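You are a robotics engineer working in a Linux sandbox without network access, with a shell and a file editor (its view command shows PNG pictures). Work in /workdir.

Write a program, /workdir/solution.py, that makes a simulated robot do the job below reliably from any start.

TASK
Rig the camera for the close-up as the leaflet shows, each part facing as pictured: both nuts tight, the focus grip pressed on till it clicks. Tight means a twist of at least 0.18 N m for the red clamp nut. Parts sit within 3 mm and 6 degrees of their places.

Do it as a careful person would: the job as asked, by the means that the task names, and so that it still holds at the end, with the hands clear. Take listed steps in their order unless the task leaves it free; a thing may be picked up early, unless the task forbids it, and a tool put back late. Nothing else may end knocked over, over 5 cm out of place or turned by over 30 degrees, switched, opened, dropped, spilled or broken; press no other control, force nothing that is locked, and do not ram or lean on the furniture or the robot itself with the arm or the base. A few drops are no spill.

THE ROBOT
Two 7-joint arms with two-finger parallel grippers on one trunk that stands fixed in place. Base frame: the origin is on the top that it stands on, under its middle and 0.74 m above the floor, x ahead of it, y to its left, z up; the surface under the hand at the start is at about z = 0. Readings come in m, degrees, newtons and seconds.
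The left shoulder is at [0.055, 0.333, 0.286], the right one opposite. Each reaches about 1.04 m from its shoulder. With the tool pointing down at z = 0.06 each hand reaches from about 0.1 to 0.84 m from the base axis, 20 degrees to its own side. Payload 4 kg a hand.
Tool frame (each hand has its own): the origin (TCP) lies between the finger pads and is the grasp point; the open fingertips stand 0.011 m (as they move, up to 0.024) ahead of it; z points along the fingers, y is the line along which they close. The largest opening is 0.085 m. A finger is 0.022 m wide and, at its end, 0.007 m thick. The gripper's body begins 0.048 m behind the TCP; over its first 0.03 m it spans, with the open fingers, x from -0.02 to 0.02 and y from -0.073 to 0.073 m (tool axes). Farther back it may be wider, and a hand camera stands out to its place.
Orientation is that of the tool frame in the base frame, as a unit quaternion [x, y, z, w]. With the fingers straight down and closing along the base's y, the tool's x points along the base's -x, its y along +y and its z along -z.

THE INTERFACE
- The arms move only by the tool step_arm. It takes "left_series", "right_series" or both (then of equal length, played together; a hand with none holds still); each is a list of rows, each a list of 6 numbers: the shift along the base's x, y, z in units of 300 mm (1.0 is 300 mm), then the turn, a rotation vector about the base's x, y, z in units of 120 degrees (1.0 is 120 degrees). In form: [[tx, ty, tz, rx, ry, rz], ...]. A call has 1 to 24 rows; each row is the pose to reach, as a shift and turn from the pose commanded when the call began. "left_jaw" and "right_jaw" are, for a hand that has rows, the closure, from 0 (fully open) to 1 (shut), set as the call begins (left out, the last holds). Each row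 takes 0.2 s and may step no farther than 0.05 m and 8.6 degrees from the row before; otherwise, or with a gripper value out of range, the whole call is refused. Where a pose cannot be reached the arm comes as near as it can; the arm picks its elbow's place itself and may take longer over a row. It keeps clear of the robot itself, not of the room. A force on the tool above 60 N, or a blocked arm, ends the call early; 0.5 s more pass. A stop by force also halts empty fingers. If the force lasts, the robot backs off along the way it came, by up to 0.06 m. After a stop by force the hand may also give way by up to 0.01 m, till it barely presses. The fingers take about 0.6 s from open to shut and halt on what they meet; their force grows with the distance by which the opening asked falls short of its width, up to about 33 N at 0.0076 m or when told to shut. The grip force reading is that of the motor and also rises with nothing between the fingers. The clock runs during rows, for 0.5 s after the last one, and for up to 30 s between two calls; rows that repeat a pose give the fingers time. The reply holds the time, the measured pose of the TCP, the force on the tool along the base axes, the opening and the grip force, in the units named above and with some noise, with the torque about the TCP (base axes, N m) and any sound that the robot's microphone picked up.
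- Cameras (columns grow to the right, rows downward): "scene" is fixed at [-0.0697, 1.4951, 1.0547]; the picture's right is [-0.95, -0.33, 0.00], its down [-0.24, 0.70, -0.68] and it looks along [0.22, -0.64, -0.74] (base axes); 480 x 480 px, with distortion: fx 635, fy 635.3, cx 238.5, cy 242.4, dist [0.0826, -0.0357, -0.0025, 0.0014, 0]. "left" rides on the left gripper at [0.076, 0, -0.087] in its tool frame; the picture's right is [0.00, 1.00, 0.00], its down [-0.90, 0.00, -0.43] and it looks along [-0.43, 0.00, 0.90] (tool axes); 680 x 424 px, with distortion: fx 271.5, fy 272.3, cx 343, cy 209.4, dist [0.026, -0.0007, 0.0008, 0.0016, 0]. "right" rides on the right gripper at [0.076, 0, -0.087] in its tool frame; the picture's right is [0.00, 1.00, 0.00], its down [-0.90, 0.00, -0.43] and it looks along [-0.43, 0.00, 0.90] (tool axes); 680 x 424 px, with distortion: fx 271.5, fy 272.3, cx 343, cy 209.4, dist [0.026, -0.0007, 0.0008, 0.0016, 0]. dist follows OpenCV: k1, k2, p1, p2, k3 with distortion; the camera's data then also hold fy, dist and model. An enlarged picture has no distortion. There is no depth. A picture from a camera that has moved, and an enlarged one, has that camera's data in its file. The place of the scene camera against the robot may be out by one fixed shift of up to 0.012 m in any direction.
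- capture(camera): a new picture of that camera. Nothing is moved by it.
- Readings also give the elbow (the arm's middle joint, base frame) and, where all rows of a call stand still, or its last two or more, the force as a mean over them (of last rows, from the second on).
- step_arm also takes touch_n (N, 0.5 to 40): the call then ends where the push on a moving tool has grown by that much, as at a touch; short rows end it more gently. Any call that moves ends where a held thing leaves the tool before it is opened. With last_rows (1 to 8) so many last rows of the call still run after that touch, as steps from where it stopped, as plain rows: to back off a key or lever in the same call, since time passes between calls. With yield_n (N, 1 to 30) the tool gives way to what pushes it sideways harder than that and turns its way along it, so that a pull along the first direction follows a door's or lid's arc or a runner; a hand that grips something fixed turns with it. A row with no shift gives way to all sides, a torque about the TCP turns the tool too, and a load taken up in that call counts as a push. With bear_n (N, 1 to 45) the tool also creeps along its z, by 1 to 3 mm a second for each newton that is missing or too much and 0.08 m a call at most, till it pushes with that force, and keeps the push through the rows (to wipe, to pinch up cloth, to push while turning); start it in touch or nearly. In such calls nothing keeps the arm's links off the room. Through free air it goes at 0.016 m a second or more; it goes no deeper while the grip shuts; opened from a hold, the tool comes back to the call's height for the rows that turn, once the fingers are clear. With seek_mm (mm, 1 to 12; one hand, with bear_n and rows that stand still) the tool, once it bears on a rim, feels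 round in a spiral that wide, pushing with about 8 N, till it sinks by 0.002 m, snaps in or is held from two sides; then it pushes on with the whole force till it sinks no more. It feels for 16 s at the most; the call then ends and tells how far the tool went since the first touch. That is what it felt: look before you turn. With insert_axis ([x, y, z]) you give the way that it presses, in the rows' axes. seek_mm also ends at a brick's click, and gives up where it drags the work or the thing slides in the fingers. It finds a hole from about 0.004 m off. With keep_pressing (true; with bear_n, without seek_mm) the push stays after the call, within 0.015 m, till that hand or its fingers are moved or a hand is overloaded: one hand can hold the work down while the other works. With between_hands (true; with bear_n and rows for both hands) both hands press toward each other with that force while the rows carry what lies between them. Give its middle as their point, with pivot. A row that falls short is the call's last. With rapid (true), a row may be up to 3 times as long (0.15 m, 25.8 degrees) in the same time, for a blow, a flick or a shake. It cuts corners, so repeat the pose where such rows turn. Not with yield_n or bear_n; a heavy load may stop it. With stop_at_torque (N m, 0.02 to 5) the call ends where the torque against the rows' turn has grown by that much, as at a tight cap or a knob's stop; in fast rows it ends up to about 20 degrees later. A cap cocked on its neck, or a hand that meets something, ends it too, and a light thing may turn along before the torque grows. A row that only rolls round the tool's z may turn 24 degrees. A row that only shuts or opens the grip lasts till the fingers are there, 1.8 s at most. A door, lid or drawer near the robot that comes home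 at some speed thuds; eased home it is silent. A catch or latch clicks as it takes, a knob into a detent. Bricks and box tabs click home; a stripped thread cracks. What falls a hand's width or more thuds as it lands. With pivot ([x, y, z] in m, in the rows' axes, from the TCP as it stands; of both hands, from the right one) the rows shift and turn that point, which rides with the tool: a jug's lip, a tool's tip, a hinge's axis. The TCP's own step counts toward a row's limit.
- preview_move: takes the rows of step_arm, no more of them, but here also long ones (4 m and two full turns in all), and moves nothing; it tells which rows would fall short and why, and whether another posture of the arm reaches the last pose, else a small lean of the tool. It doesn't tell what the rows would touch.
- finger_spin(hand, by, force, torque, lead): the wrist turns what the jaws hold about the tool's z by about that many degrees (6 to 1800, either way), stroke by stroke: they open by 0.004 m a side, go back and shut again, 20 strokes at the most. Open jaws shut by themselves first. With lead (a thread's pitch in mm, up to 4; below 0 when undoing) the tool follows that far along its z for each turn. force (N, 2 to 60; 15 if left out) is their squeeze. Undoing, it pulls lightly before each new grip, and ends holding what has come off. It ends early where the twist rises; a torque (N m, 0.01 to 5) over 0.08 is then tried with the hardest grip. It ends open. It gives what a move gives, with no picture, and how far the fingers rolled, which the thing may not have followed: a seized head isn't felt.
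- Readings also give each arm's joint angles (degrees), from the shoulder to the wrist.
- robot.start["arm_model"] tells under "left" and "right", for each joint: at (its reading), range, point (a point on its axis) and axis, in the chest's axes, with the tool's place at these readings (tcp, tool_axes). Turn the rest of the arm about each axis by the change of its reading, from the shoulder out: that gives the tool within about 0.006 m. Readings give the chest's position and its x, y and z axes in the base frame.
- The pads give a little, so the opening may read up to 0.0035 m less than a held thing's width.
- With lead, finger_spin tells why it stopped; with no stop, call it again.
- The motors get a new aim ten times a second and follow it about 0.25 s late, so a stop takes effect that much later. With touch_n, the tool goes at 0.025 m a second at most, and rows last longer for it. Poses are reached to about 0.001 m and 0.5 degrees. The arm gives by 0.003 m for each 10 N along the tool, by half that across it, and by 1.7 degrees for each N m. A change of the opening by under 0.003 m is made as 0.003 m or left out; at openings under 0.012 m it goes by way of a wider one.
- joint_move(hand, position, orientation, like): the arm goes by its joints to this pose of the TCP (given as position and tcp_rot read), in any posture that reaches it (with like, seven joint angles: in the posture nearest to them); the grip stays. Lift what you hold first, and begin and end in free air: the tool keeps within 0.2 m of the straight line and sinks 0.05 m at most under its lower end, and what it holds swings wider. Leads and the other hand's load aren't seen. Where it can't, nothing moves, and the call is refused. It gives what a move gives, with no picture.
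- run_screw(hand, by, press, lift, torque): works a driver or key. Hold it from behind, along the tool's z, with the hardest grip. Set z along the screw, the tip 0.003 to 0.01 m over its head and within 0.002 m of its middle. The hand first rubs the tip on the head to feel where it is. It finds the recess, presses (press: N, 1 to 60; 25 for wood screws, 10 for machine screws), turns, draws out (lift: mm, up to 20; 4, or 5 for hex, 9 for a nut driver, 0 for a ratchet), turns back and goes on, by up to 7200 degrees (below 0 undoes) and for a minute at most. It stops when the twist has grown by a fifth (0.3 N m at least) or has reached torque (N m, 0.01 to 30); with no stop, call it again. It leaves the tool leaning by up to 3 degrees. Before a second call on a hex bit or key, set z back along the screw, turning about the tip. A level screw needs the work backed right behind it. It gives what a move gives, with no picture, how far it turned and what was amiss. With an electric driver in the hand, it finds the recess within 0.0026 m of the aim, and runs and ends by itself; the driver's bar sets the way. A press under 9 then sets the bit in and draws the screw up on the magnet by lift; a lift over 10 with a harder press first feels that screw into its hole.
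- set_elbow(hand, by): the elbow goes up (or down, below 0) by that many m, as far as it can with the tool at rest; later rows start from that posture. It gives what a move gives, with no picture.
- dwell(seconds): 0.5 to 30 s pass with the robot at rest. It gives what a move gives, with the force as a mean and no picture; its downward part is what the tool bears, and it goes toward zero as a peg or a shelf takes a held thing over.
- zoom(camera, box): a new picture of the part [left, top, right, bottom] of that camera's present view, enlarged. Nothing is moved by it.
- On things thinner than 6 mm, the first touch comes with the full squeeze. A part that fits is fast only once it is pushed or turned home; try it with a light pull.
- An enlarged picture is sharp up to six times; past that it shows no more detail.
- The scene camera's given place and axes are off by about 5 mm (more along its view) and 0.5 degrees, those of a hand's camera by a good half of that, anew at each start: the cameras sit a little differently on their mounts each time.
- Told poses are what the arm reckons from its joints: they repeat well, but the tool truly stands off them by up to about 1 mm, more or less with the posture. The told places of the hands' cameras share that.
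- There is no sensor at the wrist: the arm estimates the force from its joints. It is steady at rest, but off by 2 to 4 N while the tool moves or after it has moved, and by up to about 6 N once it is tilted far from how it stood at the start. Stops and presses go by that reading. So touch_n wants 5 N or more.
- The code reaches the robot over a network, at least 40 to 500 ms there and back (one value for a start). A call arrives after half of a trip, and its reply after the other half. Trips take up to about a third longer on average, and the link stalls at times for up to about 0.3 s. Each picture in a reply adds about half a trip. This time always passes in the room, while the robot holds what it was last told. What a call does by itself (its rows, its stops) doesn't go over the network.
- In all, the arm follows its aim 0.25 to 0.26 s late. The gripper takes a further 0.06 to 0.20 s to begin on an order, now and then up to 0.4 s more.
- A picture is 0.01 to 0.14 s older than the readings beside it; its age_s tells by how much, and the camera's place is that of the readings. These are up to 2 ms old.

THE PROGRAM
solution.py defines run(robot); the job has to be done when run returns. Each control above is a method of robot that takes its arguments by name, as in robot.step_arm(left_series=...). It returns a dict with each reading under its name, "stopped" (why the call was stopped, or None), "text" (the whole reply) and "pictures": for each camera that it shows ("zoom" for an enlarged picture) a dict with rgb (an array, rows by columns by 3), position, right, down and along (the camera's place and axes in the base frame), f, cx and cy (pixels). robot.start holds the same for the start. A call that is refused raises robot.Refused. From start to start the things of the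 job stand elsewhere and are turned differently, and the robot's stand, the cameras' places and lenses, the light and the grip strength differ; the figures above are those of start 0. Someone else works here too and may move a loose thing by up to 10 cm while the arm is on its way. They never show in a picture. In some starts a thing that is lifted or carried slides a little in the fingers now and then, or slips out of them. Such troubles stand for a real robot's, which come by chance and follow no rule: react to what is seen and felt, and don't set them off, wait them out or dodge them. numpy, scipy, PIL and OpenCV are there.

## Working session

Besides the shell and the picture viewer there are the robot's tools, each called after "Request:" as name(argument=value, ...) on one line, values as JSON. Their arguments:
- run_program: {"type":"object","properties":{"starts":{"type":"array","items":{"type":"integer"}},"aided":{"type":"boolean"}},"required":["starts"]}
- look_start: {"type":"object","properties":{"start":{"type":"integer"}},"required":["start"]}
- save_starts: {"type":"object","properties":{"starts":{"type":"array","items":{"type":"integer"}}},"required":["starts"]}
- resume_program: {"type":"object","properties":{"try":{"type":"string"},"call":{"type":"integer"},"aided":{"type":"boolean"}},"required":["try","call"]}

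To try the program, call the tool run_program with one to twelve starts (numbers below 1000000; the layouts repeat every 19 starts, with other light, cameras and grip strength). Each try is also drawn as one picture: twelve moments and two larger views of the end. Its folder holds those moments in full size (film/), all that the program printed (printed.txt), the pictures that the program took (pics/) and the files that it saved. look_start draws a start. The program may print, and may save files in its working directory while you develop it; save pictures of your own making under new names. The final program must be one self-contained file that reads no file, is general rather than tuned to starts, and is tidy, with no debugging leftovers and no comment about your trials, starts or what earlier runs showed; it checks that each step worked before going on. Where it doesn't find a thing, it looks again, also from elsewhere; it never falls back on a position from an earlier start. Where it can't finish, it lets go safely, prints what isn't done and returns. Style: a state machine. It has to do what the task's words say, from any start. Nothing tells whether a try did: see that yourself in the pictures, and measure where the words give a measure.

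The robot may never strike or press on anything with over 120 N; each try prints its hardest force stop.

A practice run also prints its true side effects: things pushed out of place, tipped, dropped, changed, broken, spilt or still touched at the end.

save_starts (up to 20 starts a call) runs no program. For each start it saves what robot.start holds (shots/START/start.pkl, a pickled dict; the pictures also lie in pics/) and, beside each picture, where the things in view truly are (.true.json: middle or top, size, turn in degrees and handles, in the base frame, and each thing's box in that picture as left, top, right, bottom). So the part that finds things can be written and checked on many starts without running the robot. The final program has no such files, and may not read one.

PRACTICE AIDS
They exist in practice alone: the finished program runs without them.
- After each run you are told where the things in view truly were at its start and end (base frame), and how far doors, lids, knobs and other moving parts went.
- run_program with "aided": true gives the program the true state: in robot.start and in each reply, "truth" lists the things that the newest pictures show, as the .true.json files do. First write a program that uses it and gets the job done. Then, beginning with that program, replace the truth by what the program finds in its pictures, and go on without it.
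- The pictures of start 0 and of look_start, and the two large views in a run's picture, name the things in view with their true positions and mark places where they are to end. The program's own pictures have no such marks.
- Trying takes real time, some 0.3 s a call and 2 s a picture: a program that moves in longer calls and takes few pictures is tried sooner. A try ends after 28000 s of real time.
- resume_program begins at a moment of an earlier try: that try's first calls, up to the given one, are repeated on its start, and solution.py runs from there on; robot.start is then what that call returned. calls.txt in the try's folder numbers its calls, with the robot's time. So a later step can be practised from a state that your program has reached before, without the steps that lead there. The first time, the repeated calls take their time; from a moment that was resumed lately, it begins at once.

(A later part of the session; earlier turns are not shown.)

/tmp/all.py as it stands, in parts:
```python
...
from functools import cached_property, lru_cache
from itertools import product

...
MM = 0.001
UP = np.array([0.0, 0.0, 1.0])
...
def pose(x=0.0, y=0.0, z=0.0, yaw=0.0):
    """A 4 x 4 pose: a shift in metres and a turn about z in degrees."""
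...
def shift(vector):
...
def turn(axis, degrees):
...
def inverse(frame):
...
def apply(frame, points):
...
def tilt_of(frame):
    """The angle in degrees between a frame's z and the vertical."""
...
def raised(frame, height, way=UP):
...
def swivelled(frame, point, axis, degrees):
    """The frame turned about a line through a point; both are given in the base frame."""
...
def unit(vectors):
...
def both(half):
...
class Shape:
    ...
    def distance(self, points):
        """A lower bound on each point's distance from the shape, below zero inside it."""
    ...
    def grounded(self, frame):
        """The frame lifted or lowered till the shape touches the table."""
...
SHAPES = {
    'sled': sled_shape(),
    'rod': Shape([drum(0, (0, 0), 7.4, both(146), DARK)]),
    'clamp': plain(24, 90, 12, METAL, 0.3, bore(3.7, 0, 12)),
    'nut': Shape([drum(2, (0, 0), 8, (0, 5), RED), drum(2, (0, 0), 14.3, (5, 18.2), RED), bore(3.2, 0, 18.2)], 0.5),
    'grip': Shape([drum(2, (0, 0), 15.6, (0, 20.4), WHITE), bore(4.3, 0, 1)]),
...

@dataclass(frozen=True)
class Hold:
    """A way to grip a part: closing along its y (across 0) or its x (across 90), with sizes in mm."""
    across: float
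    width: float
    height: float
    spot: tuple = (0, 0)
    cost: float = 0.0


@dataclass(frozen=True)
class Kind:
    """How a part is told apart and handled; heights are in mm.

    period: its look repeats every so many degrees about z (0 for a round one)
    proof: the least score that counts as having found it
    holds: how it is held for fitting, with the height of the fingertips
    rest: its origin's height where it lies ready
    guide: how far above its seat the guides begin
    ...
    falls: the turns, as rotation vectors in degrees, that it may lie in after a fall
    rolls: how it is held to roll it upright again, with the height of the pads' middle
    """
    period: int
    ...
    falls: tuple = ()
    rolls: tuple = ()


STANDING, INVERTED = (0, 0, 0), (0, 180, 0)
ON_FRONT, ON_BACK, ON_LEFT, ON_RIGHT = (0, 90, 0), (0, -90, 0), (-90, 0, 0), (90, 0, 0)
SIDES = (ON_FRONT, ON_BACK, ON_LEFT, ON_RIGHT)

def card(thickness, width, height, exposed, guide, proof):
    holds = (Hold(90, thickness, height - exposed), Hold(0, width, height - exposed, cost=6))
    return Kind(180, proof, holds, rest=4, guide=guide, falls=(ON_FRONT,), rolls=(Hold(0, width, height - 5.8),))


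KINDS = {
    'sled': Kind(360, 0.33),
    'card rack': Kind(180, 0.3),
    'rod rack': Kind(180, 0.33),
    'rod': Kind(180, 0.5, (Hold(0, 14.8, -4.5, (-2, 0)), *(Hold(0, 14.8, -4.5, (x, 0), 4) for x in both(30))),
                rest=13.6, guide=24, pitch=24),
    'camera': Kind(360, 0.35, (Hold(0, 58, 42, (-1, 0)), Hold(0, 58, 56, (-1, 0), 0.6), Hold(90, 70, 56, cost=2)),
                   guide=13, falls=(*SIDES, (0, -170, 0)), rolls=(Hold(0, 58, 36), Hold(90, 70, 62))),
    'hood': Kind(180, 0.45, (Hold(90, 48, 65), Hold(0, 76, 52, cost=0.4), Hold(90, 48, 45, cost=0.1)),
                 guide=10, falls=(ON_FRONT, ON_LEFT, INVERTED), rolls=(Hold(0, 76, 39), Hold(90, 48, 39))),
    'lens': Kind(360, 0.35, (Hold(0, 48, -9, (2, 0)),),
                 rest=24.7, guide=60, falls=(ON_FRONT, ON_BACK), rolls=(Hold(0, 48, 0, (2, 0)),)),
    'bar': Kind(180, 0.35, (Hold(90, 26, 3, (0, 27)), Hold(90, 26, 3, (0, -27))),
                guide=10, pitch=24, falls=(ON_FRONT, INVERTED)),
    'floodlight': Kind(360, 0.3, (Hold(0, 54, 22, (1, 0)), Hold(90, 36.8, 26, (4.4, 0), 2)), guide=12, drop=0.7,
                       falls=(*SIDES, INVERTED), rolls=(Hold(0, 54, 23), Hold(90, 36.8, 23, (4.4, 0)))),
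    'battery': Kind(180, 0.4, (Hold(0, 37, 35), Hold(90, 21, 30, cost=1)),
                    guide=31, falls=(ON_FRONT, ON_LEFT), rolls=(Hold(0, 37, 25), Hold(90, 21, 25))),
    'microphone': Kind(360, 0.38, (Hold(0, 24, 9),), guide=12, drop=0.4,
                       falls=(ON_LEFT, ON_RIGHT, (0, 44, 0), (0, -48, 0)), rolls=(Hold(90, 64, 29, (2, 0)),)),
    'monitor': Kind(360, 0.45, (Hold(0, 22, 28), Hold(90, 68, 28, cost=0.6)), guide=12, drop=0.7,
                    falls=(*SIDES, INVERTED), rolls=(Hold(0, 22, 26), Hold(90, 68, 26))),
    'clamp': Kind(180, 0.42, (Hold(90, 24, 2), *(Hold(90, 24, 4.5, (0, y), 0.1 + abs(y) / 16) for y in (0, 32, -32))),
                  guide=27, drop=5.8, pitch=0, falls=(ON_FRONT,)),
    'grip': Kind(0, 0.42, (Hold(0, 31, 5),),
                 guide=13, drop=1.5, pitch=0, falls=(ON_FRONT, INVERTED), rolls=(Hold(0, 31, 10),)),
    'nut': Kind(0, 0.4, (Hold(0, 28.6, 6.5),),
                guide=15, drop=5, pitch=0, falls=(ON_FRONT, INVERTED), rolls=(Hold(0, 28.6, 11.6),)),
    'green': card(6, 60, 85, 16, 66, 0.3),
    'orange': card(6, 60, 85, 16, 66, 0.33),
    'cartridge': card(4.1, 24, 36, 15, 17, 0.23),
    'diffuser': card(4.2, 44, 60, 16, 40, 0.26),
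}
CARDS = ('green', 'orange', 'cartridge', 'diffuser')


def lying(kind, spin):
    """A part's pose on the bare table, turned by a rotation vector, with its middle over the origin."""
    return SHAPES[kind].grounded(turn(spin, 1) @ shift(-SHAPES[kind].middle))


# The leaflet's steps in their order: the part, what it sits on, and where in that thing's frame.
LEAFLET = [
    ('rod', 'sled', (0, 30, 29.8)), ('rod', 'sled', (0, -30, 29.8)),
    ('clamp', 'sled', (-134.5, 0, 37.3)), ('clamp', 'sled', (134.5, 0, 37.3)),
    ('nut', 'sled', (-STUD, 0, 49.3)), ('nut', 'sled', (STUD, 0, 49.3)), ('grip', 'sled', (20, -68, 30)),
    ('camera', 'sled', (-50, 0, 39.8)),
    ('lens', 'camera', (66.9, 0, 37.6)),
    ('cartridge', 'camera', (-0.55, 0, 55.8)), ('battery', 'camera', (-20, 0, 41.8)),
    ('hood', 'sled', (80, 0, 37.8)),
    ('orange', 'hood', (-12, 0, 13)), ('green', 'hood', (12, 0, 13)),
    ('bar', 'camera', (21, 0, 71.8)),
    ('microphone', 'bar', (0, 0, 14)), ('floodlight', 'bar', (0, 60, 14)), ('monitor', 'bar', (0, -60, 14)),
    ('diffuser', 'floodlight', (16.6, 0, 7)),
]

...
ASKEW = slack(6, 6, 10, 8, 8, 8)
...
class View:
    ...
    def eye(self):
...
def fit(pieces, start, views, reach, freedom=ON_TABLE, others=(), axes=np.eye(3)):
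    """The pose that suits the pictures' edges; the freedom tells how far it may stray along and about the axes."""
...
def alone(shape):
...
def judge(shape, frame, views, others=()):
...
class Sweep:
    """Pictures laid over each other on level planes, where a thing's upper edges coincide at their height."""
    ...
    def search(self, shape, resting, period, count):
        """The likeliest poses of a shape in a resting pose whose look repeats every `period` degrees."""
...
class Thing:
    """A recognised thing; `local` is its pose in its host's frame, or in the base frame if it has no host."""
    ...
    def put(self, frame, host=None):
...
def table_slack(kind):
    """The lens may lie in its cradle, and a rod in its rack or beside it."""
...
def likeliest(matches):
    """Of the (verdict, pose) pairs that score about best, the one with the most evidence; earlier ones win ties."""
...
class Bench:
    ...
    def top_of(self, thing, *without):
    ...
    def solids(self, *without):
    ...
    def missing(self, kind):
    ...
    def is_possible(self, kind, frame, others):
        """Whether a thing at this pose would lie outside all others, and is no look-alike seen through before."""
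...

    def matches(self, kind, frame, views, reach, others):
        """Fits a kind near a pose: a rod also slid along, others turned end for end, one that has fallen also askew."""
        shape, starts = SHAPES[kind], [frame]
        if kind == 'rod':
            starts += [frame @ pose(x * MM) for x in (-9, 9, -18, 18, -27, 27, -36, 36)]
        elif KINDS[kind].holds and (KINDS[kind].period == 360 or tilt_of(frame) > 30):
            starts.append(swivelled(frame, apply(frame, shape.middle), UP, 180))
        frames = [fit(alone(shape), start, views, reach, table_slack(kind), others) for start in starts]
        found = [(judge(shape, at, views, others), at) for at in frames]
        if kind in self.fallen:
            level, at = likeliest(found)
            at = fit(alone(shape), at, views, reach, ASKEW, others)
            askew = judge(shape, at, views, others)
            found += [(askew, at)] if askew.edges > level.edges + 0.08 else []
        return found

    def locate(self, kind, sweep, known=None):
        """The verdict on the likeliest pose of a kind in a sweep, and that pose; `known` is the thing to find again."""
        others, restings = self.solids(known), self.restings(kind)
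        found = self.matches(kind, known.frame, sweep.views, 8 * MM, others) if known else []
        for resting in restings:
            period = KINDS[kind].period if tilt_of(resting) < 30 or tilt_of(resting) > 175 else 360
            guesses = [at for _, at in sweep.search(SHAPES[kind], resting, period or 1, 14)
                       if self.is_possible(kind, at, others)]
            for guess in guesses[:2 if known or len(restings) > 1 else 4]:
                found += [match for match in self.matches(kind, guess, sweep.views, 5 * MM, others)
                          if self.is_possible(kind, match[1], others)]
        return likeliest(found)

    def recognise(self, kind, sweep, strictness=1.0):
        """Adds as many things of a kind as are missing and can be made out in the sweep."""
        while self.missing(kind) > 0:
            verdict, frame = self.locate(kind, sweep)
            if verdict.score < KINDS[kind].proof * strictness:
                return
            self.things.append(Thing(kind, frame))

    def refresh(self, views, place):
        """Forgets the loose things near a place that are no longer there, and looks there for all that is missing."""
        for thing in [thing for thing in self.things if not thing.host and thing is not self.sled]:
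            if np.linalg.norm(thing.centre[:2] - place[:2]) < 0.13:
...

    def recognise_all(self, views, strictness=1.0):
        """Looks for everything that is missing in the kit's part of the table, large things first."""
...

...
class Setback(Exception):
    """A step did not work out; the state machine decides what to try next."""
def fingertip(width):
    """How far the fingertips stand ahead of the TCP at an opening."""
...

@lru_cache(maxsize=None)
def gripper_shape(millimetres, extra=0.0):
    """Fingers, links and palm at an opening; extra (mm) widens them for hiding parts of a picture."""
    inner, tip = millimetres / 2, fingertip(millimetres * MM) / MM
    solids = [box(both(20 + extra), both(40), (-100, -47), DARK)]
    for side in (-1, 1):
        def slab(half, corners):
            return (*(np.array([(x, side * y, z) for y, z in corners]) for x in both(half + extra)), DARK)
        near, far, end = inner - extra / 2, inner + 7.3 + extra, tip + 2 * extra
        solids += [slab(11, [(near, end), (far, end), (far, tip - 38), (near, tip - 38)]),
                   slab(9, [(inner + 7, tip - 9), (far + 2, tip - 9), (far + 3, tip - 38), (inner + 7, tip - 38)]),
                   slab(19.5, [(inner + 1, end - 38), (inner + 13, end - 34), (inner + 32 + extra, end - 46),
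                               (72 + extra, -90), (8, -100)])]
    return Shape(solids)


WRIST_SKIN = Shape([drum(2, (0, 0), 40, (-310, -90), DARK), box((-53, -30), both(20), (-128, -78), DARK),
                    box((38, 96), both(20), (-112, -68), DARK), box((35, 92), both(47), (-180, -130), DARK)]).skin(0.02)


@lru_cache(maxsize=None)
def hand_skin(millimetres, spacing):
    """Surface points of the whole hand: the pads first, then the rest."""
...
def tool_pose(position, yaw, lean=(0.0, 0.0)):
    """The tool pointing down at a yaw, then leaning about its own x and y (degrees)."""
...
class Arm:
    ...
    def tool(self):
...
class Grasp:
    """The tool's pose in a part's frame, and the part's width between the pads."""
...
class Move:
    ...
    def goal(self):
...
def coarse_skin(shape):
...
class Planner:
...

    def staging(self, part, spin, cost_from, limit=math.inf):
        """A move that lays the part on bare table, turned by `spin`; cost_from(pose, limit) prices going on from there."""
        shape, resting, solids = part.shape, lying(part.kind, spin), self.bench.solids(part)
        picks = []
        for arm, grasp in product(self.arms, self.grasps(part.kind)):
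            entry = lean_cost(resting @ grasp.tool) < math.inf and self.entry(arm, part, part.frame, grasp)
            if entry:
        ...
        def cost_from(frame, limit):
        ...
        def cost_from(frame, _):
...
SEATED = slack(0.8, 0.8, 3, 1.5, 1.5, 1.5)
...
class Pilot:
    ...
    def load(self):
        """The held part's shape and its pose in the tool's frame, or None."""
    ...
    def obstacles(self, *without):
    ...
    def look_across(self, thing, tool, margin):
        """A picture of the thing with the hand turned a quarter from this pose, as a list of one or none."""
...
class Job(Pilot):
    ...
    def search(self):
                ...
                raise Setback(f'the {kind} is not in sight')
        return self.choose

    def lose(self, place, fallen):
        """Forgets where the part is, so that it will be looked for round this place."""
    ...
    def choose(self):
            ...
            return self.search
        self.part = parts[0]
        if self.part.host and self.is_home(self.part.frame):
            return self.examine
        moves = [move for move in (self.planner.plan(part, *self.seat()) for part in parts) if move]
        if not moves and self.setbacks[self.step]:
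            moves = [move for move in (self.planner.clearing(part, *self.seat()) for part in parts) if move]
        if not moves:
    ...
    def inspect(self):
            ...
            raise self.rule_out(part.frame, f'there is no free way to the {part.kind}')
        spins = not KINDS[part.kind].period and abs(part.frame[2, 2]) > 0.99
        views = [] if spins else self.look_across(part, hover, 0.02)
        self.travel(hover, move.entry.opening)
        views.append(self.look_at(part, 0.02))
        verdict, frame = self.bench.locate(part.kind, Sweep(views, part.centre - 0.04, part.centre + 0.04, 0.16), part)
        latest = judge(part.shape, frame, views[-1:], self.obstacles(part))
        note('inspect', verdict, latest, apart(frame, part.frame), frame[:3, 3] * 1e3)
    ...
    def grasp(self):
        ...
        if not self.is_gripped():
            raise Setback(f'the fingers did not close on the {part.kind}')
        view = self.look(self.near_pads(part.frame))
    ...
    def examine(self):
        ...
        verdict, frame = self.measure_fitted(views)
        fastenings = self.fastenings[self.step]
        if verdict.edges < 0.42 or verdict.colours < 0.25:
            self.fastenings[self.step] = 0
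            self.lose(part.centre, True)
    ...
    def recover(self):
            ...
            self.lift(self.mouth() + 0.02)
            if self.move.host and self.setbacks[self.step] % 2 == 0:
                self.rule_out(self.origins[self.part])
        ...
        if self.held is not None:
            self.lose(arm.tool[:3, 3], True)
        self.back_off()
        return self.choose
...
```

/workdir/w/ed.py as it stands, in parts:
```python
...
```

```bash
cd /workdir; cat > /tmp/t3.py <<'EOF'
exec(open('/workdir/w/fake.py').read())
for s in range(20,30):
    run=f'022_start{s}'; n=len(glob.glob(f'runs/{run}/my/*.pkl')); prev=None; out=[]
    for i in range(1,n+1):
        d=pickle.load(open(f'runs/{run}/my/{i:03d}.pkl','rb'))[4]
        if d['state']=='look_round' and prev!='look_round': out.append((i,LEAFLET[d['step']][0]))
        prev=d['state']
    print(s,out[:6])
d=pickle.load(open(f'runs/022_start23/my/020.pkl','rb'))[4]
print([t for t in d['truth'] if 'hood' in t['name']] if isinstance(d['truth'],list) else d['truth'].keys())
EOF
python3 /tmp/t3.py; grep -n "look_round" runs/021_start*/log.txt | awk -F: '{print $1}' | uniq -c
```

```text
20 [(19, 'rod'), (74, 'rod'), (82, 'rod'), (90, 'rod'), (103, 'rod'), (111, 'rod')]
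21 [(21, 'grip'), (46, 'camera'), (64, 'lens')]
22 [(19, 'camera'), (37, 'camera')]
23 [(19, 'hood'), (35, 'hood'), (50, 'hood'), (63, 'hood'), (76, 'hood')]
24 [(33, 'bar'), (51, 'microphone')]
25 []
26 [(19, 'grip'), (95, 'monitor')]
27 [(50, 'nut'), (59, 'nut')]
28 [(38, 'hood'), (44, 'hood')]
29 [(29, 'lens'), (35, 'lens')]
[{'name': 'filter hood', 'centre': [0.418, 0.221, 0.05], 'size': [0.048, 0.076, 0.078], 'yaw': 35.0, 'tilt': 47, 'foot_top_z': [0.0, 0.101]}]
```

```bash
cd /workdir; cat > w/t_lean.py <<'EOF'
exec(open('/workdir/w/fake.py').read())
def leanings(kind,pitch=0.012,dz=0.011):
    shape, period = SHAPES[kind], KINDS[kind].period
    step = min(math.degrees(pitch / shape.radius), 22)
    tilts = np.linspace(0, 180, 2 * round(90 / step) + 1)
    spins = [(0, tilt - 90, 0) for tilt in tilts] if kind in ('rod', 'lens') else [
        pose(yaw=yaw)[:3, 1] * tilt for tilt in tilts
        for yaw in np.linspace(0, period, max(round(period * math.sin(math.radians(tilt)) / step), 1), endpoint=False)]
    poses = [lying(kind, spin) for spin in spins]
    return [raised(at, lift) for at in poses for lift in np.arange(0, min(0.066 - apply(at, shape.middle)[2], .045), dz)]
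CASES=[('022_start20',19,'rod'),('022_start23',19,'hood'),('022_start28',38,'hood'),('022_start29',29,'lens'),('022_start22',19,'camera'),('022_start24',33,'bar'),('022_start24',51,'microphone'),('022_start26',95,'monitor'),('022_start27',50,'nut'),('022_start26',19,'grip')]
def tru(j,kind): return [(t['centre'],t['yaw'],t.get('tilt')) for v in j.vs for t in v.d['truth'] or () if NAMES.get(t['name'])==kind][-2:]
if __name__=='__main__':
  for i in map(int,sys.argv[1:]):
    run,n,kind=CASES[i]; j=job(run,n); j.vs=vs=views(run,n,n+1,n+2); b=j.bench; t0=time.time()
    place=np.mean([apply(v.tool,(0,0,-v.tool[2,3]/v.tool[2,2])) for v in vs],0)
    sw=Sweep(vs,place-.15,place+.15,.16); others=b.solids(); L=leanings(kind); c=[]
    for r in L: c+=sw.search(SHAPES[kind],r,360 if KINDS[kind].period or 1<tilt_of(r)<179 else 1,3)
    c.sort(key=lambda x:-x[0]); t1=time.time()
    c=[x for x in c[:400] if b.is_possible(kind,x[1],others)][:14]
    print(run,kind,len(L),f'{t1-t0:.0f}s',place,tru(j,kind))
    for sc,g in c:
        f=fit(alone(SHAPES[kind]),g,vs,8*MM,ASKEW,others); v=judge(SHAPES[kind],f,vs,others)
        print(f'   {sc:.3f}',(apply(f,SHAPES[kind].middle)*1e3).round(),f'tilt {tilt_of(f):.0f}',fv(v),f'ev {v.evidence:.2f}')
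EOF
(python3 w/t_lean.py 0 1 > /tmp/o1.txt 2>&1 &  python3 w/t_lean.py 3 2 > /tmp/o2.txt 2>&1; wait); cat /tmp/o1.txt /tmp/o2.txt
```

```text
022_start20 rod 35 6s [0.386 0.094 0.   ] [([0.429, 0.108, 0.04], -50.0, 173), ([0.499, 0.06, 0.013], -90.0, 10)]
   0.731 [428. 108.  40.] tilt 6 e0.92 c0.88 x2.8 s0.81 ev 0.93
   0.701 [436.  99.  39.] tilt 6 e0.88 c0.85 x2.8 s0.76 ev 0.83
   0.683 [436.  99.  39.] tilt 6 e0.87 c0.85 x2.8 s0.75 ev 0.82
   0.682 [428. 108.  40.] tilt 6 e0.92 c0.88 x2.8 s0.81 ev 0.93
   0.675 [429. 108.  40.] tilt 6 e0.93 c0.89 x2.9 s0.82 ev 0.95
   0.672 [428. 108.  40.] tilt 6 e0.93 c0.88 x2.8 s0.82 ev 0.94
   0.670 [428. 108.  40.] tilt 6 e0.93 c0.89 x2.9 s0.83 ev 0.95
   0.670 [428. 108.  40.] tilt 6 e0.93 c0.88 x2.8 s0.82 ev 0.94
   0.658 [490.  62.  31.] tilt 10 e0.58 c0.86 x2.1 s0.50 ev 0.25
   0.645 [428. 108.  40.] tilt 6 e0.92 c0.89 x2.9 s0.82 ev 0.95
   0.644 [492.  66.  29.] tilt 4 e0.64 c0.86 x2.4 s0.55 ev 0.38
   0.631 [492.  58.  28.] tilt 4 e0.68 c0.93 x2.4 s0.63 ev 0.46
   0.630 [428. 108.  40.] tilt 6 e0.93 c0.89 x2.9 s0.83 ev 0.95
   0.623 [432. 105.  19.] tilt 2 e0.58 c0.80 x2.4 s0.48 ev 0.29
022_start23 hood 299 22s [0.434 0.206 0.   ] [([0.418, 0.221, 0.05], 35.0, 47), ([0.418, 0.221, 0.05], 35.0, 47)]
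   0.757 [418. 221.  50.] tilt 46 e0.87 c0.98 x3.0 s0.83 ev 1.57
   0.754 [418. 221.  50.] tilt 46 e0.87 c0.98 x3.0 s0.83 ev 1.56
   0.744 [417. 221.  48.] tilt 97 e0.49 c0.99 x3.0 s0.47 ev 0.33
   0.739 [417. 221.  50.] tilt 79 e0.53 c0.99 x3.0 s0.51 ev 0.52
   0.731 [418. 221.  49.] tilt 134 e0.74 c0.99 x3.0 s0.71 ev 0.95
   0.724 [417. 221.  50.] tilt 78 e0.53 c0.99 x3.0 s0.51 ev 0.52
   0.722 [416. 220.  46.] tilt 95 e0.50 c0.98 x3.0 s0.48 ev 0.34
   0.722 [418. 221.  50.] tilt 46 e0.87 c0.98 x3.0 s0.83 ev 1.57
   0.706 [418. 221.  50.] tilt 46 e0.87 c0.98 x3.0 s0.83 ev 1.57
   0.698 [418. 221.  50.] tilt 46 e0.87 c0.98 x3.0 s0.83 ev 1.56
   0.696 [418. 221.  50.] tilt 134 e0.74 c0.99 x3.0 s0.71 ev 0.95
   0.693 [417. 220.  47.] tilt 52 e0.61 c0.98 x3.0 s0.58 ev 0.76
   0.690 [418. 221.  50.] tilt 47 e0.87 c0.98 x3.0 s0.83 ev 1.56
   0.685 [417. 220.  47.] tilt 52 e0.60 c0.98 x3.0 s0.57 ev 0.73
022_start29 lens 44 5s [0.415 0.179 0.   ] [([0.433, 0.208, 0.035], -90.0, 2), ([0.433, 0.208, 0.035], -90.0, 2)]
   0.687 [434. 207.  35.] tilt 1 e0.71 c0.66 x2.8 s0.52 ev 0.59
   0.659 [434. 207.  35.] tilt 1 e0.71 c0.66 x2.8 s0.52 ev 0.59
   0.590 [434. 207.  35.] tilt 2 e0.71 c0.66 x2.8 s0.52 ev 0.59
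   0.581 [434. 207.  35.] tilt 1 e0.70 c0.66 x2.8 s0.51 ev 0.57
   0.580 [434. 213.  35.] tilt 4 e0.58 c0.45 x2.8 s0.35 ev 0.30
   0.572 [434. 207.  35.] tilt 2 e0.71 c0.66 x2.8 s0.52 ev 0.59
   0.563 [434. 207.  35.] tilt 1 e0.70 c0.66 x2.8 s0.51 ev 0.57
   0.545 [434. 207.  35.] tilt 2 e0.71 c0.66 x2.8 s0.52 ev 0.59
   0.535 [362. 154.  53.] tilt 15 e0.26 c0.57 x1.8 s0.17 ev -0.07
   0.530 [360. 155.  33.] tilt 14 e0.23 c0.58 x1.3 s0.15 ev -0.05
   0.510 [427. 203.  56.] tilt 19 e0.36 c0.46 x2.5 s0.21 ev 0.01
   0.509 [428. 264.  33.] tilt 1 e0.30 c0.61 x2.7 s0.21 ev -0.07
   0.508 [358. 259.  45.] tilt 4 e0.32 c0.66 x1.2 s0.23 ev 0.01
   0.506 [438. 210.  36.] tilt 28 e0.35 c0.53 x2.8 s0.23 ev 0.00
022_start28 hood 299 20s [0.356 0.112 0.   ] [([0.272, 0.161, 0.033], -178.0, 94), ([0.272, 0.161, 0.033], -178.0, 94)]
   0.806 [273. 161.  33.] tilt 94 e0.84 c0.99 x3.0 s0.80 ev 1.20
   0.767 [273. 161.  33.] tilt 87 e0.76 c0.99 x3.0 s0.73 ev 1.24
   0.765 [273. 161.  34.] tilt 101 e0.63 c0.99 x3.0 s0.60 ev 0.67
   0.745 [273. 161.  33.] tilt 94 e0.83 c0.99 x3.0 s0.80 ev 1.20
   0.742 [273. 161.  34.] tilt 78 e0.62 c0.99 x3.0 s0.59 ev 0.73
   0.732 [273. 161.  33.] tilt 94 e0.83 c0.99 x3.0 s0.80 ev 1.20
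   0.724 [273. 161.  33.] tilt 94 e0.83 c0.99 x3.0 s0.80 ev 1.19
   0.719 [273. 161.  34.] tilt 78 e0.59 c0.99 x3.0 s0.57 ev 0.67
   0.710 [273. 161.  33.] tilt 94 e0.83 c0.99 x3.0 s0.80 ev 1.19
   0.706 [273. 161.  34.] tilt 101 e0.62 c0.99 x3.0 s0.60 ev 0.65
   0.699 [273. 161.  33.] tilt 94 e0.83 c0.99 x3.0 s0.80 ev 1.19
   0.699 [273. 161.  33.] tilt 86 e0.76 c0.99 x3.0 s0.73 ev 1.24
   0.692 [273. 161.  33.] tilt 87 e0.76 c0.99 x3.0 s0.73 ev 1.25
   0.686 [273. 161.  34.] tilt 78 e0.62 c0.99 x3.0 s0.60 ev 0.75
```

```bash
cd /workdir; cat > /tmp/t4.py <<'EOF'
exec(open('/workdir/w/t_insp.py').read().split("if __name__")[0])
import collections
R=collections.defaultdict(list)
for run in sys.argv[1:]:
    for g in groups(run,'verify'):
        p=FakeP(g[-1]); part=p.part; p.measure_sled(g,3*MM,part); goal=part.frame
        v,f=p.appraise(part,goal,g); R[part.kind].append((round(v.edges,2),round(v.colours,2)))
pickle.dump(dict(R),open(f'/tmp/r{sys.argv[1]}.pkl','wb'))
EOF
(python3 /tmp/t4.py 021_start1 021_start3 021_start5 021_start7 022_start21 022_start24 022_start27 & python3 /tmp/t4.py 021_start2 021_start4 021_start6 021_start8 022_start26 022_start28; wait); python3 -c "
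import pickle
a,b=[pickle.load(open(f'/tmp/r021_start{i}.pkl','rb')) for i in (1,2)]
for k in a: print(k, ' '.join(f'{e:.2f}/{c:.2f}' for e,c in sorted(a[k]+b.get(k,[]))[:6]), len(a[k]+b.get(k,[])))"
```

```text
Traceback (most recent call last):
Traceback (most recent call last):
  File "/tmp/t4.py", line 1, in <module>
    exec(open('/workdir/w/t_insp.py').read().split("if __name__")[0])
    ~~~~^^^^^^^^^^^^^^^^^^^^^^^^^^^^^^^^^^^^^^^^^^^^^^^^^^^^^^^^^^^^^
  File "<string>", line 1
    exec(open('/workdir/w/show.py').read().split("
                                                 ^
SyntaxError: unterminated string literal (detected at line 1)
  File "/tmp/t4.py", line 1, in <module>
    exec(open('/workdir/w/t_insp.py').read().split("if __name__")[0])
    ~~~~^^^^^^^^^^^^^^^^^^^^^^^^^^^^^^^^^^^^^^^^^^^^^^^^^^^^^^^^^^^^^
  File "<string>", line 1
    exec(open('/workdir/w/show.py').read().split("
                                                 ^
SyntaxError: unterminated string literal (detected at line 1)
Traceback (most recent call last):
  File "<string>", line 3, in <module>
    a,b=[pickle.load(open(f'/tmp/r021_start{i}.pkl','rb')) for i in (1,2)]
                     ~~~~^^^^^^^^^^^^^^^^^^^^^^^^^^^^^^^^
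FileNotFoundError: [Errno 2] No such file or directory: '/tmp/r021_start1.pkl'
```

```bash
cd /workdir; sed -i "s/split(\"if __name__\")\[0\])/rsplit(\"if __name__\",1)[0])/" /tmp/t4.py
(python3 /tmp/t4.py 021_start1 021_start3 021_start5 021_start7 022_start21 022_start24 022_start27 & python3 /tmp/t4.py 021_start2 021_start4 021_start6 021_start8 022_start26 022_start28; wait) 2>&1 | tail -5; python3 -c "
import pickle
a,b=[pickle.load(open(f'/tmp/r021_start{i}.pkl','rb')) for i in (1,2)]
for k in a: print(k, ' '.join(f'{e:.2f}/{c:.2f}' for e,c in sorted(a[k]+b.get(k,[]))[:6]), len(a[k]+b.get(k,[])))"
```

```text
rod 0.74/0.93 0.76/0.92 0.76/0.97 0.78/0.89 0.79/0.96 0.81/0.90 16
clamp 0.90/0.87 0.92/0.89 0.93/0.77 0.93/0.92 0.94/0.91 0.94/0.98 14
nut 0.63/0.70 0.68/0.72 0.69/0.72 0.73/0.74 0.76/0.76 0.79/0.69 10
grip 0.78/0.78 0.83/0.70 0.87/0.57 0.87/0.76 0.87/0.90 0.92/0.55 6
camera 0.82/0.72 0.83/0.76 0.85/0.77 0.85/0.80 0.86/0.80 0.88/0.78 6
lens 0.81/0.72 0.82/0.70 0.86/0.70 0.93/0.81 4
cartridge 0.99/0.90 0.99/0.91 0.99/0.96 3
battery 0.97/0.46 0.98/0.46 0.99/1.00 3
hood 0.86/0.98 0.88/0.98 0.93/0.92 0.95/0.95 4
orange 0.94/0.44 0.95/0.32 0.98/0.36 0.98/0.99 4
green 0.93/0.96 0.95/0.95 0.98/0.97 3
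bar 0.79/0.80 0.80/0.72 0.80/0.81 0.81/0.64 0.84/0.72 5
microphone 0.65/0.91 0.70/0.83 0.71/0.89 0.79/0.90 4
floodlight 0.84/0.94 0.89/0.94 0.91/0.97 3
monitor 0.49/0.47 0.94/0.82 0.95/0.98 0.96/0.98 4
diffuser 0.93/0.84 0.93/0.89 0.96/0.86 3
```

```bash
cd /workdir; cat > /tmp/t4.py <<'EOF'
exec(open('/workdir/w/t_insp.py').read().rsplit("if __name__",1)[0])
ims=[]
for run in [f'021_start{i}' for i in range(1,9)]:
    for g in groups(run,'verify'):
        p=FakeP(g[-1]); part=p.part
        if part.kind not in('orange','battery','monitor'): continue
        v=judge(part.shape,fit(alone(part.shape),part.frame,g,3*MM,SEATED,p.obstacles(part)),g,p.obstacles(part))
        if v.colours<.6:
            print(run,g[0].n,part.kind,fv(v),g[0].grey); ims.append(cv2.resize(g[0].rgb,(510,318)))
save('w/a.png',grid(ims,3))
EOF
python3 /tmp/t4.py
```

```text
021_start1 99 battery e0.96 c0.46 s0.51 [185. 185. 173.]
021_start1 114 orange e0.95 c0.42 s0.48 [175. 171. 158.]
021_start7 104 battery e0.98 c0.46 s0.52 [181.  181.5 177. ]
021_start7 119 orange e0.95 c0.32 s0.43 [196.  189.5 183. ]
021_start7 164 monitor e0.35 c0.50 s0.21 [182.  176.  170.5]
```

View /workdir/w/a.png

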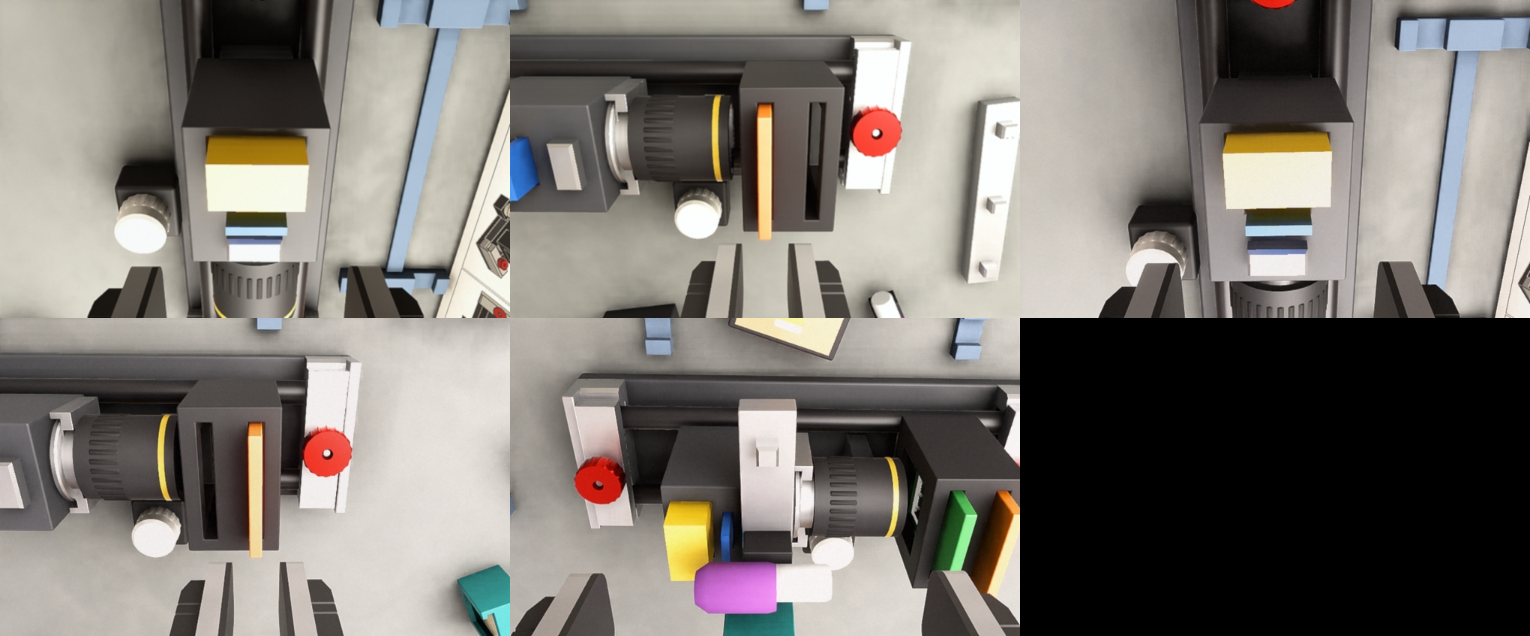

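```bash
cd /workdir; cat > /tmp/e2.py <<'EOF'
exec(open('/workdir/w/ed.py').read())
# ---- parts
cut(P,"@dataclass(frozen=True)\nclass Kind:","    period: its look",'''@dataclass(frozen=True)
class Clasp:
    """A way to grip a part that has fallen: the axis to close along, the width there and the pads' middle (mm)."""
    axis: int
    width: float
    middle: tuple


def clasps(middle, *widths):
    """Clasps about one point along x, y and z, where a width is given."""
    return tuple(Clasp(axis, width, middle) for axis, width in enumerate(widths) if width)


@dataclass(frozen=True)
class Kind:
    """How a part is told apart and handled; heights are in mm.

''')
sub(P,"    rolls: how it is held to roll it upright again, with the height of the pads' middle\n","    clasps: how it is held to roll it upright again, or to take it from where it has fallen\n")
sub(P,"    rolls: tuple = ()","    clasps: tuple = ()")
cut(P,"def card(","CARDS = (",'''def card(thickness, width, height, exposed, guide, proof):
    holds = (Hold(90, thickness, height - exposed), Hold(0, width, height - exposed, cost=6))
    return Kind(180, proof, holds, rest=4, guide=guide, falls=(ON_FRONT,),
                clasps=clasps((0, 0, height - 5.8), thickness, width) + clasps((0, 0, height / 2), 0, width, height % 85))


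KINDS = {
    'sled': Kind(360, 0.33),
    'card rack': Kind(180, 0.3),
    'rod rack': Kind(180, 0.33),
    'rod': Kind(180, 0.5, (Hold(0, 14.8, -4.5, (-2, 0)), *(Hold(0, 14.8, -4.5, (x, 0), 4) for x in both(30))),
                rest=13.6, guide=24, pitch=24, clasps=clasps((-60, 0, 0), 0, 14.8) + clasps((60, 0, 0), 0, 14.8)),
    'camera': Kind(360, 0.35, (Hold(0, 58, 42, (-1, 0)), Hold(0, 58, 56, (-1, 0), 0.6), Hold(90, 70, 56, cost=2)),
                   guide=13, falls=(*SIDES, (0, -170, 0)),
                   clasps=clasps((0, 0, 36), 0, 58) + clasps((0, 0, 62), 70) + clasps((5, 0, 36), 0, 0, 71.8)),
    'hood': Kind(180, 0.45, (Hold(90, 48, 65), Hold(0, 76, 52, cost=0.4), Hold(90, 48, 45, cost=0.1)),
                 guide=10, falls=(ON_FRONT, ON_LEFT, INVERTED), clasps=clasps((0, 0, 39), 48, 76, 78)),
    'lens': Kind(360, 0.35, (Hold(0, 48, -9, (2, 0)),), rest=24.7, guide=60, falls=(ON_FRONT, ON_BACK),
                 clasps=clasps((2, 0, 0), 0, 48) + clasps((0.45, 0, 0), 63.1)),
    'bar': Kind(180, 0.35, (Hold(90, 26, 3, (0, 27)), Hold(90, 26, 3, (0, -27))), guide=10, pitch=24,
                falls=(ON_FRONT, INVERTED), clasps=clasps((0, 45, 7), 26) + clasps((0, -45, 7), 26)),
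    'floodlight': Kind(360, 0.3, (Hold(0, 54, 22, (1, 0)), Hold(90, 36.8, 26, (4.4, 0), 2)), guide=12, drop=0.7,
                       falls=(*SIDES, INVERTED), clasps=clasps((0, 0, 23), 0, 54, 46) + clasps((4.4, 21, 23), 36.8)
                       + clasps((4.4, -21, 23), 36.8)),
    'battery': Kind(180, 0.4, (Hold(0, 37, 35), Hold(90, 21, 30, cost=1)),
                    guide=31, falls=(ON_FRONT, ON_LEFT), clasps=clasps((0, 0, 25), 21, 37, 50)),
    'microphone': Kind(360, 0.38, (Hold(0, 24, 9),), guide=12, drop=0.4, falls=(ON_LEFT, ON_RIGHT, (0, 44, 0), (0, -48, 0)),
                       clasps=clasps((2, 0, 29), 64) + clasps((6, 0, 29), 0, 24) + clasps((0, 0, 9), 24.2, 24.2)
                       + clasps((3, 0, 20.5), 0, 0, 41)),
    'monitor': Kind(360, 0.45, (Hold(0, 22, 28), Hold(90, 68, 28, cost=0.6)), guide=12, drop=0.7,
                    falls=(*SIDES, INVERTED), clasps=clasps((0, 0, 26), 68, 22, 52)),
    'clamp': Kind(180, 0.42, (Hold(90, 24, 2), *(Hold(90, 24, 4.5, (0, y), 0.1 + abs(y) / 16) for y in (0, 32, -32))),
                  guide=27, drop=5.8, pitch=0, falls=(ON_FRONT,), clasps=clasps((0, 0, 6), 24)),
    'grip': Kind(0, 0.42, (Hold(0, 31, 5),),
                 guide=13, drop=1.5, pitch=0, falls=(ON_FRONT, INVERTED), clasps=clasps((0, 0, 10.2), 0, 31, 20.4)),
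    'nut': Kind(0, 0.4, (Hold(0, 28.6, 6.5),), guide=15, drop=5, pitch=0, falls=(ON_FRONT, INVERTED),
                clasps=clasps((0, 0, 11.6), 0, 28.6) + clasps((0, 0, 9.1), 0, 0, 18.2)),
    'green': card(6, 60, 85, 16, 66, 0.3),
    'orange': card(6, 60, 85, 16, 66, 0.33),
    'cartridge': card(4.1, 24, 36, 15, 17, 0.23),
    'diffuser': card(4.2, 44, 60, 16, 40, 0.26),
}
''')
sub(P,"""    return Kind(180, proof, holds, rest=4, guide=guide, falls=(ON_FRONT,),
                clasps=clasps((0, 0, height - 5.8), thickness, width) + clasps((0, 0, height / 2), 0, width, height % 85))
""","""    spare = clasps((0, 0, height - 5.8), 0, width) + clasps((0, 0, height / 2), 0, width, height * (height < 80))
    return Kind(180, proof, holds, rest=4, guide=guide, falls=(ON_FRONT,), clasps=spare)
""")
sub(P,"""    return SHAPES[kind].grounded(turn(spin, 1) @ shift(-SHAPES[kind].middle))
""",'''    return SHAPES[kind].grounded(turn(spin, 1) @ shift(-SHAPES[kind].middle))


@lru_cache(maxsize=None)
def leanings(kind):
    """Poses of a part that leans on other things or lies on top of them, with its middle over the origin."""
    shape, period = SHAPES[kind], KINDS[kind].period
    step = min(math.degrees(0.012 / shape.radius), 22)
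    tilts = np.linspace(0, 180, 2 * round(90 / step) + 1)
    if kind in ('rod', 'lens'):
        spins = [(0, tilt - 90, 0) for tilt in tilts]
    else:
        counts = np.maximum(np.round(period * np.sin(np.radians(tilts)) / step), 1)
        spins = [pose(yaw=period * i / count)[:3, 1] * tilt for tilt, count in zip(tilts, counts) for i in np.arange(count)]
    poses = [lying(kind, spin) for spin in spins]
    return [raised(at, lift) for at in poses for lift in np.arange(0, STOREY, 0.011) if apply(at, shape.middle)[2] + lift < 0.066]
''')
sub(P,"CARDS = ('green', 'orange', 'cartridge', 'diffuser')\n","CARDS = ('green', 'orange', 'cartridge', 'diffuser')\nSTOREY = 0.045\n")

# ---- bench
cut(B,"    def matches(","    def recognise(",'''    def matches(self, kind, frame, views, reach, others):
        """Fits a kind near a pose: a rod also slid along, others turned end for end."""
        shape, starts = SHAPES[kind], [frame]
        if kind == 'rod':
            starts += [frame @ pose(x * MM) for x in (-9, 9, -18, 18, -27, 27, -36, 36)]
        elif KINDS[kind].holds and (KINDS[kind].period == 360 or tilt_of(frame) > 30):
            starts.append(swivelled(frame, apply(frame, shape.middle), UP, 180))
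        frames = [fit(alone(shape), start, views, reach, table_slack(kind), others) for start in starts]
        return [(judge(shape, at, views, others), at) for at in frames]

    def guesses(self, kind, sweep, restings, others, count):
        """The likeliest rough poses of a kind in a sweep, for the ways of lying that are given."""
        found = []
        for resting in restings:
            period = KINDS[kind].period if tilt_of(resting) < 1 or tilt_of(resting) > 179 else 360
            found += sweep.search(SHAPES[kind], resting, period or 1, 14 if len(restings) == 1 else 3)
        poses = [at for _, at in sorted(found, key=lambda match: -match[0])[:300]]
        return list(islice((at for at in poses if self.is_possible(kind, at, others)), count))

    def locate(self, kind, sweep, known=None):
        """The verdict on the likeliest level pose of a kind in a sweep, and that pose; `known` is to be found again."""
        others, restings = self.solids(known), self.restings(kind)
        found = self.matches(kind, known.frame, sweep.views, 8 * MM, others) if known else []
        for resting in restings:
            for guess in self.guesses(kind, sweep, [resting], others, 2 if known or len(restings) > 1 else 4):
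                found += [match for match in self.matches(kind, guess, sweep.views, 5 * MM, others)
                          if self.is_possible(kind, match[1], others)]
        return likeliest(found)

    def locate_askew(self, kind, sweep, best, known=None):
        """The (verdict, pose) pair so far, or a clearly better one in which the part leans or lies on something."""
        shape, others = SHAPES[kind], self.solids(known)
        floors = np.arange(0, self.top_of(self.sled), STOREY)
        if known:
            floors = [max(apply(known.frame, shape.vertices)[:, 2].min() - STOREY / 2, 0)]
        for floor in floors:
            starts = self.guesses(kind, sweep, [raised(at, floor) for at in leanings(kind)], others, 12)
            frames = [fit(alone(shape), start, sweep.views, 8 * MM, ASKEW, others)
                      for start in starts + [best[1]] if start is not None]
            rival = likeliest([(judge(shape, at, sweep.views, others), at) for at in frames])
            if rival[0].edges > best[0].edges + 0.07 and rival[0].score > best[0].score:
                best = rival
            if best[0].edges > 0.6 and best[0].score > KINDS[kind].proof:
                break
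        return best

''')
cut(B,"    def recognise(","    def recognise_all(",'''    def recognise(self, kind, sweep, strictness=1.0, askew=False):
        """Adds as many things of a kind as are missing and can be made out in the sweep."""
        while self.missing(kind) > 0:
            verdict, frame = self.locate(kind, sweep)
            if askew:
                verdict, frame = self.locate_askew(kind, sweep, (verdict, frame))
            if verdict.score < KINDS[kind].proof * strictness or askew and verdict.edges < 0.5:
                return
            self.things.append(Thing(kind, frame))

    def refresh(self, views, place):
        """Forgets the loose things that are no longer where they were, and looks near a place for all that is missing."""
        for thing in [thing for thing in self.things if not thing.host and thing is not self.sled]:
            others = self.solids(thing)
            frame = fit(alone(thing.shape), thing.frame, views, 4 * MM, table_slack(thing.kind), others)
            verdict = judge(thing.shape, frame, views, others)
            if verdict.extent > 1.2 and verdict.score < 0.6 * KINDS[thing.kind].proof and KINDS[thing.kind].holds:
                self.things.remove(thing)
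        sweep = Sweep(views, place - 0.17, place + 0.17, 0.16)
        for kind in sorted(KINDS, key=lambda name: name not in self.fallen):
            self.recognise(kind, sweep, askew=kind in self.fallen)

''')
sub(G,"from itertools import product","from itertools import islice, product")

# ---- planner
cut(L,"@lru_cache(maxsize=None)\ndef rolling_grasps","@lru_cache(maxsize=None)\ndef coarse_skin",'''@lru_cache(maxsize=None)
def rolling_grasps(kind):
    """Grasps from all round a part, with fingertips that stay off the table on whichever face it lies."""
    traits, shape, grasps = KINDS[kind], SHAPES[kind], []
    for clasp in traits.clasps:
        tip, hand = fingertip(clasp.width * MM), gripper_shape(round(clasp.width) + 3)
        closing = (pose(yaw=90), np.eye(4), turn((1, 0, 0), 90))[clasp.axis]
        for yaw, pitch in product((0,) if traits.period or clasp.axis == 2 else range(0, 180, 30), range(-165, 181, 15)):
            tool = pose(*np.array(clasp.middle) * MM, yaw) @ closing @ tool_pose((0, 0, 0), 0, (0, pitch)) @ pose(z=7 * MM - tip)
            while hand.distance(apply(inverse(tool), coarse_skin(shape))).min() < 0:
                tool = tool @ pose(z=-2 * MM)
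            corners, way = apply(tool, [(x, 0, tip) for x in both(0.011)]), tool[:3, 2]
            tool[:3, 3] += (way < -0.1) * np.maximum(shape.low + 1.6 * MM - corners.min(0), 0)
            tool[:3, 3] -= (way > 0.1) * np.maximum(corners.max(0) - shape.high + 1.6 * MM, 0)
            pads = np.array([(0, y, tip - 4 * MM) for y in both(clasp.width / 2 * MM)])
            if shape.distance(apply(tool, pads)).max() < 1.2 * MM:
                fits = kind in CARDS and clasp is traits.clasps[0] and abs(pitch) <= 45
                grasps += [Grasp(tool @ pose(yaw=flip), clasp.width * MM, 0.5, fits) for flip in (0, 180)]
    return grasps


''')
sub(L,'''    def staging(self, part, spin, cost_from, limit=math.inf):
        """A move that lays the part on bare table, turned by `spin`; cost_from(pose, limit) prices going on from there."""
        shape, resting, solids = part.shape, lying(part.kind, spin), self.bench.solids(part)
        picks = []
''','''    def staging(self, part, spin, cost_from, limit=math.inf):
        """A move that lays the part on bare table, turned by `spin`; cost_from(pose, limit) prices going on from there."""
        shape, solids, picks = part.shape, self.bench.solids(part), []
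        twins = [lying(part.kind, spin) @ pose(yaw=yaw) for yaw in range(0, 360, KINDS[part.kind].period or 360)]
        resting = max(twins, key=lambda twin: twin[2, :3] @ part.frame[2, :3])
''')

# ---- job
sub(J,"""        return self.choose

    # Choosing and taking a part""","""        return self.search if self.bench.missing(self.part.kind) else self.choose

    # Choosing and taking a part""")
sub(J,"""        if self.part.host and self.is_home(self.part.frame):
            return self.examine
""","""        for part in parts:
            self.part = part
            if self.is_home(part.frame):
                part.put(part.frame, self.seat()[0])
                return self.examine
""")
sub(J,"""        self.part = parts[0]
        for part in parts:
            self.part = part
            if self.is_home(part.frame):
                part.put(part.frame, self.seat()[0])
""","""        for self.part in parts:
            if self.is_home(self.part.frame):
                self.part.put(self.goal(), self.seat()[0])
""")
sub(J,"""        verdict, frame = self.bench.locate(part.kind, Sweep(views, part.centre - 0.04, part.centre + 0.04, 0.16), part)
""","""        sweep = Sweep(views, part.centre - 0.04, part.centre + 0.04, 0.16)
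        verdict, frame = self.bench.locate(part.kind, sweep, part)
        if part.host or part.kind in self.bench.fallen:
            verdict, frame = self.bench.locate_askew(part.kind, sweep, (verdict, frame), part)
""")
sub(J,"""        spins = not KINDS[part.kind].period and abs(part.frame[2, 2]) > 0.99
        views = [] if spins else self.look_across(part, hover, 0.02)
""","""        spins = not KINDS[part.kind].period and abs(part.frame[2, 2]) > 0.99
        views = [] if spins and not part.host and part.kind not in self.bench.fallen else self.look_across(part, hover, 0.02)
""")
sub(J,"""            raise Setback(f'the fingers did not close on the {part.kind}')""","""            raise self.rule_out(part.frame, f'the fingers did not close on the {part.kind}')""")
sub(J,"""        fastenings = self.fastenings[self.step]
        if verdict.edges < 0.42 or verdict.colours < 0.25:
""","""        if verdict.edges < 0.7:
            sweep = Sweep(views, part.centre - 0.05, part.centre + 0.05, 0.16)
            verdict, frame = self.bench.locate_askew(part.kind, sweep, (verdict, frame), part)
        fastenings = self.fastenings[self.step]
        if verdict.edges < 0.48 or verdict.score < 0.26:
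""")
sub(J,"""            if self.move.host and self.setbacks[self.step] % 2 == 0:""","""            if self.setbacks[self.step] % 2 == 0:""")
sub(J,"""            self.lose(arm.tool[:3, 3], True)
""","""            back = (self.origins[self.part] - arm.tool)[:3, 3] * [1, 1, 0]
            self.lose(arm.tool[:3, 3] + unit(back) * min(np.linalg.norm(back), 0.08), True)
""")
EOF
python3 /tmp/e2.py; cat > /tmp/t5.py <<'EOF'
exec(open('/workdir/w/ld.py').read())
for k,t in KINDS.items():
    if t.clasps:
        t0=time.time(); g=rolling_grasps(k); print(k,dict(Counter(round(x.width*1e3) for x in g)),len(leanings(k)),f'{time.time()-t0:.1f}s')
EOF
python3 /tmp/t5.py
```

```text
rod {15: 48} 35 0.0s
camera {58: 48, 70: 32, 72: 48} 641 0.1s
hood {48: 48, 76: 48, 78: 48} 299 0.0s
lens {48: 48, 63: 48} 44 0.0s
bar {26: 88} 558 0.0s
floodlight {54: 48, 46: 48, 37: 64} 461 0.0s
battery {21: 48, 37: 48, 50: 48} 191 0.0s
microphone {64: 48, 24: 124, 41: 48} 545 0.0s
monitor {68: 48, 22: 48, 52: 48} 603 0.0s
clamp {24: 40} 345 0.0s
grip {31: 288, 20: 48} 45 0.0s
nut {29: 288, 18: 48} 45 0.0s
green {60: 16} 379 0.0s
orange {60: 16} 379 0.0s
cartridge {24: 8, 36: 4} 220 0.0s
diffuser {44: 8, 60: 4} 257 0.0s
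```

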